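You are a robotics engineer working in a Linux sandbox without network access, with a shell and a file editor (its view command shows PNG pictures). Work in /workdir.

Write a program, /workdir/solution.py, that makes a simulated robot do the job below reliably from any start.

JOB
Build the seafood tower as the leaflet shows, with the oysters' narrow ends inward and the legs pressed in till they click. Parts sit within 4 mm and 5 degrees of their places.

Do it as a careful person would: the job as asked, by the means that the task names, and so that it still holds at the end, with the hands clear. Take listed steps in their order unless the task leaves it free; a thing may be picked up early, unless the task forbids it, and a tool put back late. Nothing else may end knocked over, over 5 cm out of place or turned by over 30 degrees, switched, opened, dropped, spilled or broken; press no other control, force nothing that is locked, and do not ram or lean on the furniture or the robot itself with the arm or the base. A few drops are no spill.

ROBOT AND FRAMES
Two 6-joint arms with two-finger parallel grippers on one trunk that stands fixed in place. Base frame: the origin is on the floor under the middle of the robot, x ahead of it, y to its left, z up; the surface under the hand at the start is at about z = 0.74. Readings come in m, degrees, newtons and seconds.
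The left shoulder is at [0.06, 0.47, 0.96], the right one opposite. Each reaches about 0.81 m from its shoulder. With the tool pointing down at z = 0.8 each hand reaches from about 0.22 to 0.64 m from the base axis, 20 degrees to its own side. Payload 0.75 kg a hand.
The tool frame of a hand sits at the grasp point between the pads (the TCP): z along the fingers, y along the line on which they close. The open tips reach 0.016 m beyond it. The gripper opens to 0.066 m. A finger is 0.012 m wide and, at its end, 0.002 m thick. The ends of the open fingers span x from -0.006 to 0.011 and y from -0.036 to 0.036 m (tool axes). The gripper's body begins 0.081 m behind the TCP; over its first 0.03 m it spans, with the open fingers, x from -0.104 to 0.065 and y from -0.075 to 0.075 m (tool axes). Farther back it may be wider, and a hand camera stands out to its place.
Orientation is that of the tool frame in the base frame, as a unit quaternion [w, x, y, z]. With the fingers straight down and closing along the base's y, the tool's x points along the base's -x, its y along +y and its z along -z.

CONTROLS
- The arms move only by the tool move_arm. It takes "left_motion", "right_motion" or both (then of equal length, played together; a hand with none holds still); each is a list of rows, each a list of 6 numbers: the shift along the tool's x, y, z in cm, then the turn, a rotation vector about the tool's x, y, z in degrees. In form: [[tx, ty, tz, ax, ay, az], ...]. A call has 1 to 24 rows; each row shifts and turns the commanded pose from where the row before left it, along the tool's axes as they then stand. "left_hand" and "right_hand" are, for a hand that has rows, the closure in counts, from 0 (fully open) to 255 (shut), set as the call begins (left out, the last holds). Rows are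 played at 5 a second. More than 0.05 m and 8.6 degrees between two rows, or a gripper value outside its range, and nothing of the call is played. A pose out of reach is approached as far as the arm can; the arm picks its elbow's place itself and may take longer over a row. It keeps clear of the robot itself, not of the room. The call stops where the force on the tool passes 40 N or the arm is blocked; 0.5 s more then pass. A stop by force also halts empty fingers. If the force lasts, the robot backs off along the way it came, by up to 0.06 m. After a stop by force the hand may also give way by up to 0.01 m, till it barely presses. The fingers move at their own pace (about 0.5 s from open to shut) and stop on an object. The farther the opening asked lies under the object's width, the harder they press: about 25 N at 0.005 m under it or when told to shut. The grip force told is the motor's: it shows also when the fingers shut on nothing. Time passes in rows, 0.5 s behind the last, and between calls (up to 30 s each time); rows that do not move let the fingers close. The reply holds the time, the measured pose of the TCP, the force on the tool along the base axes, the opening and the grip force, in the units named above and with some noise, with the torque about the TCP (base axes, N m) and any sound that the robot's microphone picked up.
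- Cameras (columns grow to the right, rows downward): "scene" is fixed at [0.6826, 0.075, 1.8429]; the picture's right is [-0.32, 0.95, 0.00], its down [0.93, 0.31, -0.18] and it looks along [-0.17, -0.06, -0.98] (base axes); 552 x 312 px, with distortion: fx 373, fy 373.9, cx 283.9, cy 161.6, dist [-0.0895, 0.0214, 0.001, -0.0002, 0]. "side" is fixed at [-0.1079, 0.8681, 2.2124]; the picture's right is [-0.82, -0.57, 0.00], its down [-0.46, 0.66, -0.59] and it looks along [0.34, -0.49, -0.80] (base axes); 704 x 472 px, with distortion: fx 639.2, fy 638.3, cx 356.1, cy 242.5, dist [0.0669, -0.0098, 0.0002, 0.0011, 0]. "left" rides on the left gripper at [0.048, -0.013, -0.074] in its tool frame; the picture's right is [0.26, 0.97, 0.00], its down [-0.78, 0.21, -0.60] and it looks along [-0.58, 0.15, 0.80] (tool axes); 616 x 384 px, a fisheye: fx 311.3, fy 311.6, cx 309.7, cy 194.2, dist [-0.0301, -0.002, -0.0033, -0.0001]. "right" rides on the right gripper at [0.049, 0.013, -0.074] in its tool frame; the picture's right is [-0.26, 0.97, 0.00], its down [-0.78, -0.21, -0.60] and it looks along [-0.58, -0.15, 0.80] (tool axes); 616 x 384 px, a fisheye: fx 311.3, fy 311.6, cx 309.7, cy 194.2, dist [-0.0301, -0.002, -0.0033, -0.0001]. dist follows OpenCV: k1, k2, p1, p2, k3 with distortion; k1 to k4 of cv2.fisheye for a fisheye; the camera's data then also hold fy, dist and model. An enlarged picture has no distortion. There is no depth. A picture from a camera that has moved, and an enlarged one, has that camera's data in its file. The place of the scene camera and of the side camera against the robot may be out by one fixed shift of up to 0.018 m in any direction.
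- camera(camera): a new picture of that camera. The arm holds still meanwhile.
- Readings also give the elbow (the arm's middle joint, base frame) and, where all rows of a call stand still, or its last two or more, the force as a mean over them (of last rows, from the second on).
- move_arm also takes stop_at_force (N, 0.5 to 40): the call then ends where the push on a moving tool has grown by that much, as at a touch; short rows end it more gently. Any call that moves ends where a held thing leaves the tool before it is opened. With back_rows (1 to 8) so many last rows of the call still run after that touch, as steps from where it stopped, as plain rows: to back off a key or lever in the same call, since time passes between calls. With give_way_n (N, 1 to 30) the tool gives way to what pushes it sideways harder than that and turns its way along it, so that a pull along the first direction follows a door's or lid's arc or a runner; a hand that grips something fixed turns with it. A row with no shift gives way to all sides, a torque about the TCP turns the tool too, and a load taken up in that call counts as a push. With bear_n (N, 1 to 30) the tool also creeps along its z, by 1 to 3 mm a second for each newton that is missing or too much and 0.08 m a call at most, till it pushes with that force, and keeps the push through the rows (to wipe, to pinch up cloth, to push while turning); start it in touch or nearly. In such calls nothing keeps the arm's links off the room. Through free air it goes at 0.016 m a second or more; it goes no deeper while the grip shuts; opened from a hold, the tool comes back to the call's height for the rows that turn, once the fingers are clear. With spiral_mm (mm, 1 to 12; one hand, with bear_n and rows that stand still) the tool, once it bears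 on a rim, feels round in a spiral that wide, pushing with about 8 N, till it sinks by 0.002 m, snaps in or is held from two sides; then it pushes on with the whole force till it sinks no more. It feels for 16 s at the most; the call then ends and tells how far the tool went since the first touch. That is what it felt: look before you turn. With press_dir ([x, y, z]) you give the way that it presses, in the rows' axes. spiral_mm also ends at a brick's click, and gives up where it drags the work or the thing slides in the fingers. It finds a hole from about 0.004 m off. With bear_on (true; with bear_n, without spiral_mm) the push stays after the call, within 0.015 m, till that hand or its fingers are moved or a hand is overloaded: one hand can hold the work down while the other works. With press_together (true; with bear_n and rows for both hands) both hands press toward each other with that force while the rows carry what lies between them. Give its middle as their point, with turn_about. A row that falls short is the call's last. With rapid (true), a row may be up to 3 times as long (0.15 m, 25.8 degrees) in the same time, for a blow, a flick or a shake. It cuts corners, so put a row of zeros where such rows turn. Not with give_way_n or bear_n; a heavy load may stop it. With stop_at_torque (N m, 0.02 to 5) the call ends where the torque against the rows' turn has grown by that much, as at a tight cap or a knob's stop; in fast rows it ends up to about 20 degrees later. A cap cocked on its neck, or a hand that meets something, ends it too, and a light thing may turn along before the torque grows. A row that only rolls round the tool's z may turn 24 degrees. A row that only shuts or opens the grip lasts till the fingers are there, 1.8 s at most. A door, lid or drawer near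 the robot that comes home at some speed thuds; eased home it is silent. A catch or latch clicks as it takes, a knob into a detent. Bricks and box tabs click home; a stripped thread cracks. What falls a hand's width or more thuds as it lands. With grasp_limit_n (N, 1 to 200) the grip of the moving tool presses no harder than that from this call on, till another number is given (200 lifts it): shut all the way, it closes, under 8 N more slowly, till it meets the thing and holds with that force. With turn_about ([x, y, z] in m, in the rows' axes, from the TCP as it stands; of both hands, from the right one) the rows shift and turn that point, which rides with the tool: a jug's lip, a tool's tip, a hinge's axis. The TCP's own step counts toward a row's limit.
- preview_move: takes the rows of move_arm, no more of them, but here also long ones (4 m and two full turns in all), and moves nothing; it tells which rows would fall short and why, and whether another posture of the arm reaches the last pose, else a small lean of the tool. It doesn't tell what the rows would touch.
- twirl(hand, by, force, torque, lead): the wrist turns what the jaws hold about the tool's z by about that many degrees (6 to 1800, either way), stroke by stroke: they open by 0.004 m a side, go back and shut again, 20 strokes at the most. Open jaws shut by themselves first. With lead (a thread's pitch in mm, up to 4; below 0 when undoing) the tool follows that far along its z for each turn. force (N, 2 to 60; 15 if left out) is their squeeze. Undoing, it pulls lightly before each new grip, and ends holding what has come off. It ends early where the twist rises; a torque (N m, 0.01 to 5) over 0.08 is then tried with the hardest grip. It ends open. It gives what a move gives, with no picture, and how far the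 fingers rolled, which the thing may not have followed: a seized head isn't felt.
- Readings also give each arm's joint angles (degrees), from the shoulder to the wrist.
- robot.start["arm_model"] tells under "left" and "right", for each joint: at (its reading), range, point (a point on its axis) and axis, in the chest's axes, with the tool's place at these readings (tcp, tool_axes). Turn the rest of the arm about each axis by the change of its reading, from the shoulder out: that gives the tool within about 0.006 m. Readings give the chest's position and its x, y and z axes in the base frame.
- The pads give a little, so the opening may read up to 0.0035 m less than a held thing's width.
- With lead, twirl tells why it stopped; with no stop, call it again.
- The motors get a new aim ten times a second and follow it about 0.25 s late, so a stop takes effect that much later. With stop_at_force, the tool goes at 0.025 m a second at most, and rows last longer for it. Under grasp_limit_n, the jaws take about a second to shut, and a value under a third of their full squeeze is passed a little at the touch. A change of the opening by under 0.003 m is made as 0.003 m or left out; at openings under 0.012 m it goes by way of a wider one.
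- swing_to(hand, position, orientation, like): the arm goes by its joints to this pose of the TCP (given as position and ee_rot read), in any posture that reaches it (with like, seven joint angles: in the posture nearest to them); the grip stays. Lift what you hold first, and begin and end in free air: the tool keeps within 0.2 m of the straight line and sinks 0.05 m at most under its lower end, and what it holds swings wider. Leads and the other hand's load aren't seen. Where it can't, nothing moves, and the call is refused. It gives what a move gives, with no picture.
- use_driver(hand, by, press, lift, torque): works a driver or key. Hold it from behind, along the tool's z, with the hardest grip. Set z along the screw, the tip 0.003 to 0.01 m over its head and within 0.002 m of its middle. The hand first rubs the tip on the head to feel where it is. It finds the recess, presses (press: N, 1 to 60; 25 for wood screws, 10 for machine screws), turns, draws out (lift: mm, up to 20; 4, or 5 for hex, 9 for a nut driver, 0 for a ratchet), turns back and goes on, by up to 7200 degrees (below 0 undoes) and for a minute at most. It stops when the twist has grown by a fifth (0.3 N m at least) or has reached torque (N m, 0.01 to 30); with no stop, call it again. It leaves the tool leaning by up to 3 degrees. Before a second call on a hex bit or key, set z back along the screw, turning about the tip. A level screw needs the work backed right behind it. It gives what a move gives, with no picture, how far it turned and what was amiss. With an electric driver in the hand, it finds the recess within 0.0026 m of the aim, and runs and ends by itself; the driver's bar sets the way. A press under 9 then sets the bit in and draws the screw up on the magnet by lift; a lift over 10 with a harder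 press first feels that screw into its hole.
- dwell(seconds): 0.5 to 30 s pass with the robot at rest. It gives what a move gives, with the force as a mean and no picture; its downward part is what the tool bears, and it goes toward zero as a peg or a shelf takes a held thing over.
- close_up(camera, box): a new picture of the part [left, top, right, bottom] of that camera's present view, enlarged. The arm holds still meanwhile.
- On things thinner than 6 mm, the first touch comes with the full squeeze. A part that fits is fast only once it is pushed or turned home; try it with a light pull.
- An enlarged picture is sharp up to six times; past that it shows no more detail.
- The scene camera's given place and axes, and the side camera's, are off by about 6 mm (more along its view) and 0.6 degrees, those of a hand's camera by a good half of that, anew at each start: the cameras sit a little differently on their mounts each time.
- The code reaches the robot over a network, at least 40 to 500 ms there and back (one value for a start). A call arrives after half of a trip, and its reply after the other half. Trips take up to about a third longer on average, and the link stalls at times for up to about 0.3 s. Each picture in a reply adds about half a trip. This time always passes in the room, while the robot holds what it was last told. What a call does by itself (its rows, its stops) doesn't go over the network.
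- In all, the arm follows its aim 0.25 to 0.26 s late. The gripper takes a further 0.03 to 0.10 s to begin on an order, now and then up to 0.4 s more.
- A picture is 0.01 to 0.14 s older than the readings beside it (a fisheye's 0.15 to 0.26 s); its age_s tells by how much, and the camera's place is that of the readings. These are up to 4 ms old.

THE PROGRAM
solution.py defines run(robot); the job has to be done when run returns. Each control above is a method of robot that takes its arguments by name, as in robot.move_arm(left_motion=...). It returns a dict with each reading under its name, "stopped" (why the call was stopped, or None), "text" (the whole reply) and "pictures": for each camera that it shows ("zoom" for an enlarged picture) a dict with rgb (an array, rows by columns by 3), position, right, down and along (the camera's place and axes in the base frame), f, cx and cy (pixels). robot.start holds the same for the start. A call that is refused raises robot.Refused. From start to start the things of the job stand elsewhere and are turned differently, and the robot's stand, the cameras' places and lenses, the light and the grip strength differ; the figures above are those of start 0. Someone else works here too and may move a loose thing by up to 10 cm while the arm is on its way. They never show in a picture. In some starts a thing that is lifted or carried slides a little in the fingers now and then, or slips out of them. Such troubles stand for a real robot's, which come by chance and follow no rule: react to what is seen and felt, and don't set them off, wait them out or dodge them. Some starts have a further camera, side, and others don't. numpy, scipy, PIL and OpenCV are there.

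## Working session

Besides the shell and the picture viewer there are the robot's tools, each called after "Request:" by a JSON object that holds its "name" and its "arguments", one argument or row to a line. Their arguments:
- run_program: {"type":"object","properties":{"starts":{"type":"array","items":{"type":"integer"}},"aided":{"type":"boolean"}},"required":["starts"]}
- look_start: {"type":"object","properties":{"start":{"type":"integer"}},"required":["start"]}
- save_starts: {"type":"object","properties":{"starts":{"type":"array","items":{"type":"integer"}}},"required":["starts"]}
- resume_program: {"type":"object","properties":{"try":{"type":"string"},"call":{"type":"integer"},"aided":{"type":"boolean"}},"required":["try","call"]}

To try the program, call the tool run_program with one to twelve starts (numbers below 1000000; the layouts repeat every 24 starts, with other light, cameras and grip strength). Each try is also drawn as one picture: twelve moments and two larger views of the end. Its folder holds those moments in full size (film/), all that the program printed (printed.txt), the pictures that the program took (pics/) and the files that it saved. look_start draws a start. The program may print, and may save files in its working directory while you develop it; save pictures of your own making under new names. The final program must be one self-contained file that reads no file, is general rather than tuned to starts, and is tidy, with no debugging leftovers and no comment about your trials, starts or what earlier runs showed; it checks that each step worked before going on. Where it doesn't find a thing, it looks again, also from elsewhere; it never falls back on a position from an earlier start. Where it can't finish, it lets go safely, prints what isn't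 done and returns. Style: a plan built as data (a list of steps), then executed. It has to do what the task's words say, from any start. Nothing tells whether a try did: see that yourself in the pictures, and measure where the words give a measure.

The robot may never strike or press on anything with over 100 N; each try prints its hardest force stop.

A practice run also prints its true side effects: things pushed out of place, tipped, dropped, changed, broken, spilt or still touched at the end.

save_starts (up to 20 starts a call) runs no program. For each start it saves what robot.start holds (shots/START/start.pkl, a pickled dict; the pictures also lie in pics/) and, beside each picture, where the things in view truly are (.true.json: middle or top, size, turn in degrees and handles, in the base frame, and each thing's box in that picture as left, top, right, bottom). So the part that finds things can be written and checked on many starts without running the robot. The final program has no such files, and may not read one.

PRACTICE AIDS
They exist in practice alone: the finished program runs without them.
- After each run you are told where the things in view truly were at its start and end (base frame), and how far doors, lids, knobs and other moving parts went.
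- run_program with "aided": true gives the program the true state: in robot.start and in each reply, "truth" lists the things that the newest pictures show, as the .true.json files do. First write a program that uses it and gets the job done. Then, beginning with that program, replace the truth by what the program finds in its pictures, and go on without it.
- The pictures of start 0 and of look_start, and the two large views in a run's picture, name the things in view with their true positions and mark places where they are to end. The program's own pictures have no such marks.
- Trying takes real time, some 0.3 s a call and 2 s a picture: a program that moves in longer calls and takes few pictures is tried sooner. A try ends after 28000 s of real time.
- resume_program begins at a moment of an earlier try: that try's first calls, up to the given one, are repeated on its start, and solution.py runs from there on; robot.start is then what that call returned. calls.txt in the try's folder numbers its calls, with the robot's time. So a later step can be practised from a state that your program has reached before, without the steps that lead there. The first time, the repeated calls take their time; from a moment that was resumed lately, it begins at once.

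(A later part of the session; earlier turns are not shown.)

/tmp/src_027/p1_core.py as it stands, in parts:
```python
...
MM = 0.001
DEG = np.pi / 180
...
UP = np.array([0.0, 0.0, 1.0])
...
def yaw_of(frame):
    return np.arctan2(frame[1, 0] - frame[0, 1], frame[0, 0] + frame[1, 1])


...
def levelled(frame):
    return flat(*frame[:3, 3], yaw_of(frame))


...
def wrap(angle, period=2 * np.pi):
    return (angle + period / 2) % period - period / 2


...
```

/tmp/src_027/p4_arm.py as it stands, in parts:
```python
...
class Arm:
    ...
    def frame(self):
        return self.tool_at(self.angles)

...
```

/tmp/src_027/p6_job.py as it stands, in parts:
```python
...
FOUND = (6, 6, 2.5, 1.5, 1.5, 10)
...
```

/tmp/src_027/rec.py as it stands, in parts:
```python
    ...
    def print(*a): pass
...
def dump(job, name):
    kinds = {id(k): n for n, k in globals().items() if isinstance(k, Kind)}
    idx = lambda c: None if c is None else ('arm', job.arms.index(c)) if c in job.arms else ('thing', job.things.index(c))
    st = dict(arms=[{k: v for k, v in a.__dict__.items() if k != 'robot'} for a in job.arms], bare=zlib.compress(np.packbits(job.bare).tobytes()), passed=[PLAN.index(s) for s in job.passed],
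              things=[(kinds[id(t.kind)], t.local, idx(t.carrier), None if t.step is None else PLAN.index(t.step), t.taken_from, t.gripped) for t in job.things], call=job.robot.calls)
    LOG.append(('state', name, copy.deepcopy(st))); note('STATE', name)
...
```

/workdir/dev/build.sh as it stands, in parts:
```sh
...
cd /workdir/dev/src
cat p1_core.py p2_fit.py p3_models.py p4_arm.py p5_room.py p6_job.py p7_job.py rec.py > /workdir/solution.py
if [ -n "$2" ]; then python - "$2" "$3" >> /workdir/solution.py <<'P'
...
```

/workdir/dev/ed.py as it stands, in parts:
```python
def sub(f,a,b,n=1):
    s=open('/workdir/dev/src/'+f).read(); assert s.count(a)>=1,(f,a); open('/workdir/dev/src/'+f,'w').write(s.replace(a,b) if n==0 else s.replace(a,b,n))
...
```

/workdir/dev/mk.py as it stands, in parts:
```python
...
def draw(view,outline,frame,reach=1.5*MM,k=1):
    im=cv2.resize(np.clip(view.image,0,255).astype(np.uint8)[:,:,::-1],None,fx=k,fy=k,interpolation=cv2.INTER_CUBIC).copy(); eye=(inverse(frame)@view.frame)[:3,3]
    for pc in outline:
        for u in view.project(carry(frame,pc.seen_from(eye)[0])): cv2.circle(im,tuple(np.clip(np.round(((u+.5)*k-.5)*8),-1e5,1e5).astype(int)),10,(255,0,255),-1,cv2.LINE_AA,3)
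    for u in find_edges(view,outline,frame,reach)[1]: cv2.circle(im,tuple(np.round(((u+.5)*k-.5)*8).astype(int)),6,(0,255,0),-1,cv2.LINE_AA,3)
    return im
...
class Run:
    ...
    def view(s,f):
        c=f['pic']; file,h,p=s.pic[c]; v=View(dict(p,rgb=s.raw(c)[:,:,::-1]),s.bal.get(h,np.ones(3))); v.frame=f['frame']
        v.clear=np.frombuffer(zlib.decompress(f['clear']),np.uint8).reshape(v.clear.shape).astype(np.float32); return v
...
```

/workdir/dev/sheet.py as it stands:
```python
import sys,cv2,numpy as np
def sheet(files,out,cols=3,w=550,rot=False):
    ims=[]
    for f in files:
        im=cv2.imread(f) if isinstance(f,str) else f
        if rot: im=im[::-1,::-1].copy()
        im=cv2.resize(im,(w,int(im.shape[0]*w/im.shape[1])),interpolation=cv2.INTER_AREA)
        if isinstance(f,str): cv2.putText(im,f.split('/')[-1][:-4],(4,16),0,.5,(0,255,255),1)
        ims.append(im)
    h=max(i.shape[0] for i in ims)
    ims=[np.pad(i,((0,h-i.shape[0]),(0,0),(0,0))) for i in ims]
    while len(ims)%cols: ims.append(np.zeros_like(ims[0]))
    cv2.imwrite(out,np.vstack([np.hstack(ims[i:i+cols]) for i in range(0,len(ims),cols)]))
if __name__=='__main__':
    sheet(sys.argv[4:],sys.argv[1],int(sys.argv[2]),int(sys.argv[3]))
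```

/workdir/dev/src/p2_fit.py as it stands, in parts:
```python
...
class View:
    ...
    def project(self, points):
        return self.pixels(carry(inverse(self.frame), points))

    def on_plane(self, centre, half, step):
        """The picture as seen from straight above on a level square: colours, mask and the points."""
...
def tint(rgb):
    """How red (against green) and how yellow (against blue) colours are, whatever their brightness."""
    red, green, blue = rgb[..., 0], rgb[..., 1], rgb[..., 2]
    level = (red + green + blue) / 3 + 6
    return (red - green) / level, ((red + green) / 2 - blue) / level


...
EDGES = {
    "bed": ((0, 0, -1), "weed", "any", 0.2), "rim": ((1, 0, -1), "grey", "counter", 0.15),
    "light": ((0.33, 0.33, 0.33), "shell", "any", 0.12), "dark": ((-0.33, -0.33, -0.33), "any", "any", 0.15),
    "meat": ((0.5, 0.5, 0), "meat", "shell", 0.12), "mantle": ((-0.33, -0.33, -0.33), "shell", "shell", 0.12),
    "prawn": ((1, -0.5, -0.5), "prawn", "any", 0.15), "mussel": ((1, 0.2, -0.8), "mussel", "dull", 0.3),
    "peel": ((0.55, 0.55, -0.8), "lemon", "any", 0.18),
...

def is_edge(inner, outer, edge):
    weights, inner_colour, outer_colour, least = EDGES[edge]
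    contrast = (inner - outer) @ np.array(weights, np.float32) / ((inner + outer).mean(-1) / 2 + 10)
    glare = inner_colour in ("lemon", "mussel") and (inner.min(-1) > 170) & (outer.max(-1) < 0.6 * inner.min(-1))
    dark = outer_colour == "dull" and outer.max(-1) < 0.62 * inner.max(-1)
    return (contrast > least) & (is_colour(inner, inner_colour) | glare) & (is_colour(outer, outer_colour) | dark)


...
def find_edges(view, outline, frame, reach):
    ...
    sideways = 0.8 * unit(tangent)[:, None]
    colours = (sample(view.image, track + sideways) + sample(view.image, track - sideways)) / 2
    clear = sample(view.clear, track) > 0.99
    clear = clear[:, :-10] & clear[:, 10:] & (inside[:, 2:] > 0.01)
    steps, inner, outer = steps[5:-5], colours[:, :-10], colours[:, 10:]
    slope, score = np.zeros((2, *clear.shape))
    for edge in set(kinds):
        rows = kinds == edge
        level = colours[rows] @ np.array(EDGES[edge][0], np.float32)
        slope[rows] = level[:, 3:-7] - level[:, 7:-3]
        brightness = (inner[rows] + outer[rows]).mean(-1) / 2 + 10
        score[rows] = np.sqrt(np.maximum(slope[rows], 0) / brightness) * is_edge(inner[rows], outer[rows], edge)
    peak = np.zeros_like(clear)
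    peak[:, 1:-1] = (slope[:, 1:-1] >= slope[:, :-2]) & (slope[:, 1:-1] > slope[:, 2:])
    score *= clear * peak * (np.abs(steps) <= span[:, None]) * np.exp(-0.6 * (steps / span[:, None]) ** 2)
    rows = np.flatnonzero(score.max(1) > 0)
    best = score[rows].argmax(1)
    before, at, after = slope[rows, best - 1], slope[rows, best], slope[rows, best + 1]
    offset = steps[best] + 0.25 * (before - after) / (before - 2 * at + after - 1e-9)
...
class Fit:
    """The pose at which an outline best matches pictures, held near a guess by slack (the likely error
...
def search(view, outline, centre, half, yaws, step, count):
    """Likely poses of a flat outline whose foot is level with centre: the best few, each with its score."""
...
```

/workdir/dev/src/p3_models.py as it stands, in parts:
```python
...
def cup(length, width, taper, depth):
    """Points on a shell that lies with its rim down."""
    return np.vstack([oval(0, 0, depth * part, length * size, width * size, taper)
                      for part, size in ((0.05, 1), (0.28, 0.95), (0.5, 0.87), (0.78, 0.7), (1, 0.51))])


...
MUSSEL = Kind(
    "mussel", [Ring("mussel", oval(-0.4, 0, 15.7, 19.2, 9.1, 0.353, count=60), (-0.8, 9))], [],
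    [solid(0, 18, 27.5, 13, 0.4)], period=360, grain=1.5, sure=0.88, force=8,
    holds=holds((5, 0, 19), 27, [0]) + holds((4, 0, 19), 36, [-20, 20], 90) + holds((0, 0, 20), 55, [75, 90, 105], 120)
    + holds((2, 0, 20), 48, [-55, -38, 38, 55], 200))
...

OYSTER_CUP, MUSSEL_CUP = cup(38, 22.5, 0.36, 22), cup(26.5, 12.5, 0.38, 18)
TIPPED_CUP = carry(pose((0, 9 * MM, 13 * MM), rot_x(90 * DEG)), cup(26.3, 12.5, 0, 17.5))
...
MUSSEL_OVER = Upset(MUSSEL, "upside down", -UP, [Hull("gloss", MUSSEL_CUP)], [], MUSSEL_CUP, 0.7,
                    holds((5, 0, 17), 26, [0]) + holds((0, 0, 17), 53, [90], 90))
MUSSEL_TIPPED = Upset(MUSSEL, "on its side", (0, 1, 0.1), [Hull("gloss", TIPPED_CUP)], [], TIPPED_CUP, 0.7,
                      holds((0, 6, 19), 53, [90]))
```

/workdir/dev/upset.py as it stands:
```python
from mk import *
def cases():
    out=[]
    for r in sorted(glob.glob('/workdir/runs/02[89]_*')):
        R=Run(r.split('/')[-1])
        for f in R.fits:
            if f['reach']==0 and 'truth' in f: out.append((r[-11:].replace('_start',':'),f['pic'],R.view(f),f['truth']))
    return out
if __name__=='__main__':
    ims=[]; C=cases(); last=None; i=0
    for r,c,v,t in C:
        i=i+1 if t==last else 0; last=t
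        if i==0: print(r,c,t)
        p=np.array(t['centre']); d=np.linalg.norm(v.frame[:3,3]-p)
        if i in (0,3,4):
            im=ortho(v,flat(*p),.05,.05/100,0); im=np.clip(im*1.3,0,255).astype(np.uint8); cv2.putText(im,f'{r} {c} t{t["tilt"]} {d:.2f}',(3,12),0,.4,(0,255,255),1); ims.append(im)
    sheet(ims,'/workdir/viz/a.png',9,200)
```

View /workdir/viz/a.png

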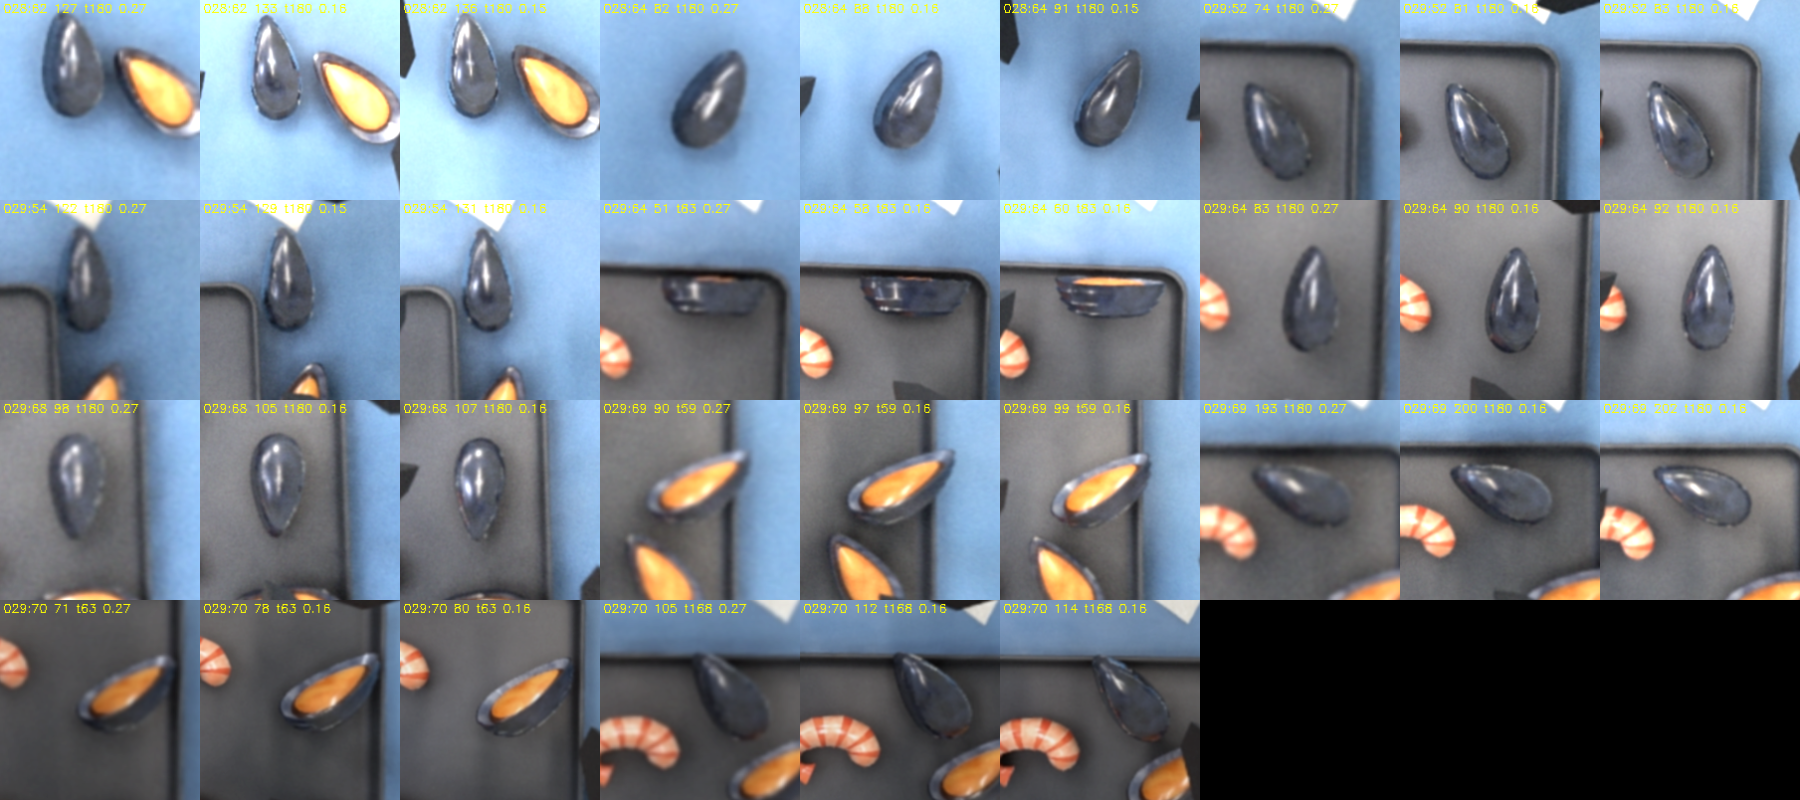

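```bash
cd /workdir/dev; cat > t_u5.py <<'E'
from upset import *
C=[c for c in cases() if c[3]['tilt']>70]
R=Run('025_start55'); seen=set()
for f in R.fits:
    if f['pic'] in (679,681,684,710,712,753,771) and f['pic'] not in seen: seen.add(f['pic']); C.append(('025:55',f['pic'],R.view(f),dict(centre=[.461,.263,.756],tilt=83,yaw=8)))
pickle.dump(C,open('/tmp/upset.pkl','wb'))
# colours inside / outside
last=None
for r,c,v,t in C:
    if t==last: continue
    last=t; p=np.array(t['centre']); im,cl,pts=v.on_plane(p,.04,.001); rr=np.linalg.norm(pts-p,axis=-1)
    ins=np.median(im[rr<.009],0); out=np.median(im[(rr>.03)&(rr<.04)&cl],0); print(r,c,t['tilt'],ins,out,np.array(tint(ins)),np.array(tint(out)))
E
OMP_NUM_THREADS=1 python t_u5.py
cat > t_u6.py <<'E'
from mk import *
C=pickle.load(open('/tmp/upset.pkl','rb'))
def test(edge,verbose=False):
    EDGES['gloss']=edge; rows=[]
    for r,c,v,t in C:
        p=np.array(t['centre']); p[2]=.743; res=[]
        for k in MUSSEL.forms[1:]:
            for s,g in search(v,k.face,p,.05,np.arange(-180,180,6)*DEG,k.grain,2):
                f=Fit([v],k.outline,g,FOUND,2.5*k.grain+2*MM); f=Fit([v],k.outline,levelled(f.frame),FOUND,3*MM); res.append((f.share,s,k,f))
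        res.sort(key=lambda r:-r[0]); sh,s,k,f=res[0]
        e=np.linalg.norm((f.frame[:3,3]-p)[:2])/MM; ye=abs(wrap(yaw_of(f.frame)-t['yaw']*DEG,np.pi if k is MUSSEL_TIPPED else 2*np.pi))/DEG
        ok=(k is MUSSEL_OVER)==(t['tilt']>130) and ye<12 and e<15
        rows.append((ok,sh))
        if verbose: print(r,c,t['tilt'],k.name[7:],f'{np.linalg.norm(v.frame[:3,3]-p):.2f} {sh:.2f} {s:.2f} e{e:.0f} y{ye:.0f}',ok,[round(x[0],2) for x in res[1:]])
    rows=np.array(rows); ok=rows[:,0]>0
    print(edge,'ok',ok.sum(),'/',len(ok),'share ok',np.percentile(rows[ok,1],[10,25,50]),'bad',np.sort(rows[~ok,1])[-4:])
if __name__=='__main__':
  for w in ((-.5,-.5,0),(-.8,-.7,.7),(-1.2,-.8,1.3)):
    for th in (.12,.2,.3): test((w,'any','any',th))
E
OMP_NUM_THREADS=1 python t_u6.py
```

```text
028:62 127 180 [74.69 81.78 95.78] [113.53 146.37 172.28] [-0.08 -0.19] [-0.22 -0.28]
028:64 82 180 [62.57 65.56 80.99] [105.32 137.23 172.01] [-0.04 -0.22] [-0.22 -0.35]
029:52 74 180 [72.66 72.12 74.25] [73.13 80.58 89.13] [ 0.01 -0.02] [-0.09 -0.14]
029:54 122 180 [56.   59.48 67.96] [ 85.38 105.44 131.45] [-0.05 -0.15] [-0.18 -0.32]
029:64 51 83 [58.8  61.63 72.21] [86.62 86.36 88.44] [-0.04 -0.17] [ 0.   -0.02]
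029:64 83 180 [63.34 64.63 73.6 ] [93.4  91.96 94.  ] [-0.02 -0.13] [ 0.01 -0.01]
029:68 98 180 [72.34 73.53 77.98] [ 94.6  101.14 104.76] [-0.01 -0.06] [-0.06 -0.06]
029:69 193 180 [59.27 59.88 66.19] [80.28 80.47 79.46] [-0.01 -0.1 ] [-0.    0.01]
029:70 105 168 [44.59 44.28 46.74] [63.72 62.28 62.22] [ 0.01 -0.04] [0.02 0.01]
025:55 679 83 [ 96.36 102.02 121.25] [127.46 127.94 131.08] [-0.05 -0.2 ] [-0.   -0.03]
((-0.5, -0.5, 0), 'any', 'any', 0.12) ok 37 / 59 share ok [0.54 0.6  0.67] bad [0.67 0.71 0.71 0.75]
((-0.5, -0.5, 0), 'any', 'any', 0.2) ok 30 / 59 share ok [0.52 0.54 0.6 ] bad [0.6  0.62 0.65 0.67]
((-0.5, -0.5, 0), 'any', 'any', 0.3) ok 28 / 59 share ok [0.41 0.49 0.52] bad [0.54 0.55 0.56 0.58]
((-0.8, -0.7, 0.7), 'any', 'any', 0.12) ok 29 / 59 share ok [0.52 0.54 0.67] bad [0.71 0.71 0.75 0.83]
((-0.8, -0.7, 0.7), 'any', 'any', 0.2) ok 28 / 59 share ok [0.48 0.54 0.58] bad [0.6  0.6  0.62 0.62]
((-0.8, -0.7, 0.7), 'any', 'any', 0.3) ok 20 / 59 share ok [0.46 0.49 0.52] bad [0.54 0.55 0.56 0.67]
((-1.2, -0.8, 1.3), 'any', 'any', 0.12) ok 27 / 59 share ok [0.5  0.66 0.75] bad [0.71 0.71 0.73 0.9 ]
((-1.2, -0.8, 1.3), 'any', 'any', 0.2) ok 27 / 59 share ok [0.56 0.59 0.69] bad [0.62 0.63 0.65 0.75]
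((-1.2, -0.8, 1.3), 'any', 'any', 0.3) ok 21 / 59 share ok [0.48 0.5  0.52] bad [0.54 0.54 0.56 0.6 ]
```

```bash
cd /workdir/dev; cat > t_u7.py <<'E'
from mk import *
C=pickle.load(open('/tmp/upset.pkl','rb'))
EDGES['gloss']=((-.6,-.6,.3),'any','any',.12); ims=[]
for r,c,v,t in C:
    d=np.linalg.norm(v.frame[:3,3]-t['centre'])
    if d>.2 and r!='025:55': continue
    p=np.array(t['centre']); p[2]=.743; k=MUSSEL_OVER if t['tilt']>130 else MUSSEL_TIPPED
    yaws=t['yaw']*DEG+np.array([-6,0,6]+([174,180,186] if k is MUSSEL_TIPPED else []))*DEG
    s,g=search(v,k.face,p,.06,yaws,k.grain,1)[0]
    f=Fit([v],k.outline,g,FOUND,3*MM)
    K=4 if d>.2 else 2.4; im=draw(v,k.outline,f.frame,k=K); u=(v.project(f.frame[:3,3]+.008*UP)*K).astype(int); im=np.pad(im,((200,200),(200,200),(0,0)))[u[1]+40:u[1]+360,u[0]+40:u[0]+360]
    im=np.clip(im*1.6,0,255).astype(np.uint8); cv2.putText(im,f'{r} {c} s{s:.2f} {f.share:.2f}',(3,16),0,.6,(0,255,255),1); ims.append(im)
sheet(ims[::2][:18],'/workdir/viz/a.png',6,300)
E
OMP_NUM_THREADS=1 python t_u7.py
```

```text
(no output)
```

View /workdir/viz/a.png

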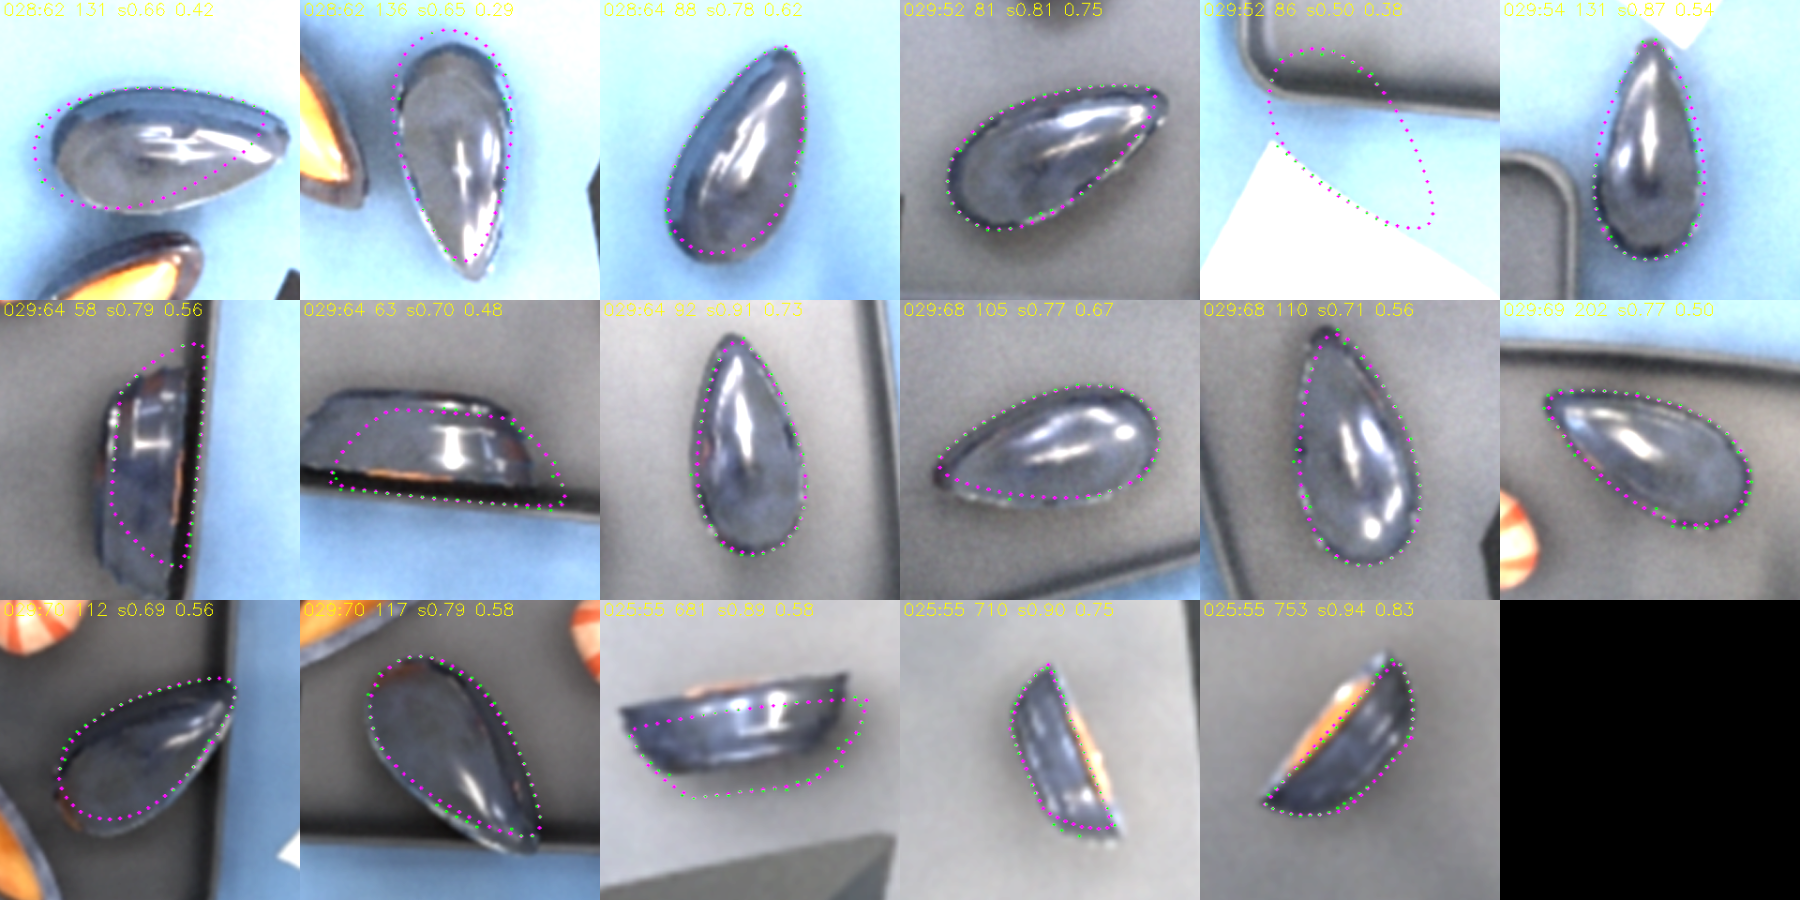

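```bash
cd /workdir/dev; cat > e.py <<'E'
from ed import *
sub('p2_fit.py','''    weights, inner_colour, outer_colour, least = EDGES[edge]
    contrast = (inner - outer) @ np.array(weights, np.float32) / ((inner + outer).mean(-1) / 2 + 10)
''','''    _, inner_colour, outer_colour, least = EDGES[edge]
    contrast = drop(inner - outer, edge) / ((inner + outer).mean(-1) / 2 + 10)
''')
sub('p2_fit.py','''def is_edge(inner''','''def drop(change, edge):
    weights = EDGES[edge][0]
    return change @ np.array(weights, np.float32) if weights else np.abs(change).mean(-1)


def is_edge(inner''')
sub('p2_fit.py','''        level = colours[rows] @ np.array(EDGES[edge][0], np.float32)
        slope[rows] = level[:, 3:-7] - level[:, 7:-3]
''','''        slope[rows] = drop(colours[rows, 3:-7] - colours[rows, 7:-3], edge)
''')
sub('p3_models.py','cup(26.5, 12.5, 0.38, 18)','cup(27.4, 13.2, 0.38, 18)')
E
python e.py; cat > t_u8.py <<'E'
from mk import *
C=pickle.load(open('/tmp/upset.pkl','rb'))
import sys
EDGES['gloss']=(None,'any','any',float(sys.argv[1])); ims=[]; S=[]
for r,c,v,t in C:
    d=np.linalg.norm(v.frame[:3,3]-t['centre'])
    if d>.2 and r!='025:55': continue
    p=np.array(t['centre']); p[2]=.743; k=MUSSEL_OVER if t['tilt']>130 else MUSSEL_TIPPED
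    yaws=t['yaw']*DEG+np.array([-6,0,6]+([174,180,186] if k is MUSSEL_TIPPED else []))*DEG
    s,g=search(v,k.face,p,.06,yaws,float(sys.argv[2])*MM,1)[0]
    f=Fit([v],k.outline,g,FOUND,3*MM); S.append((s,f.share))
    K=4 if d>.2 else 2.4; im=draw(v,k.outline,f.frame,k=K); u=(v.project(f.frame[:3,3]+.008*UP)*K).astype(int); im=np.pad(im,((200,200),(200,200),(0,0)))[u[1]+40:u[1]+360,u[0]+40:u[0]+360]
    im=np.clip(im*1.6,0,255).astype(np.uint8); cv2.putText(im,f'{r} {c} s{s:.2f} {f.share:.2f}',(3,16),0,.6,(0,255,255),1); ims.append(im)
sheet(ims[::2][:18],'/workdir/viz/a.png',6,300); print(np.percentile(S,[10,25,50],axis=0).T)
E
for a in "0.1 1.5" "0.1 1" "0.15 1" "0.07 0.8" "0.1 0.8" ; do OMP_NUM_THREADS=1 python t_u8.py $a; done
```

```text
[[0.9  0.95 0.97]
 [0.44 0.51 0.65]]
[[0.8  0.86 0.94]
 [0.47 0.65 0.74]]
[[0.67 0.74 0.81]
 [0.48 0.57 0.7 ]]
[[0.87 0.91 0.97]
 [0.53 0.69 0.78]]
[[0.77 0.82 0.92]
 [0.44 0.63 0.75]]
```

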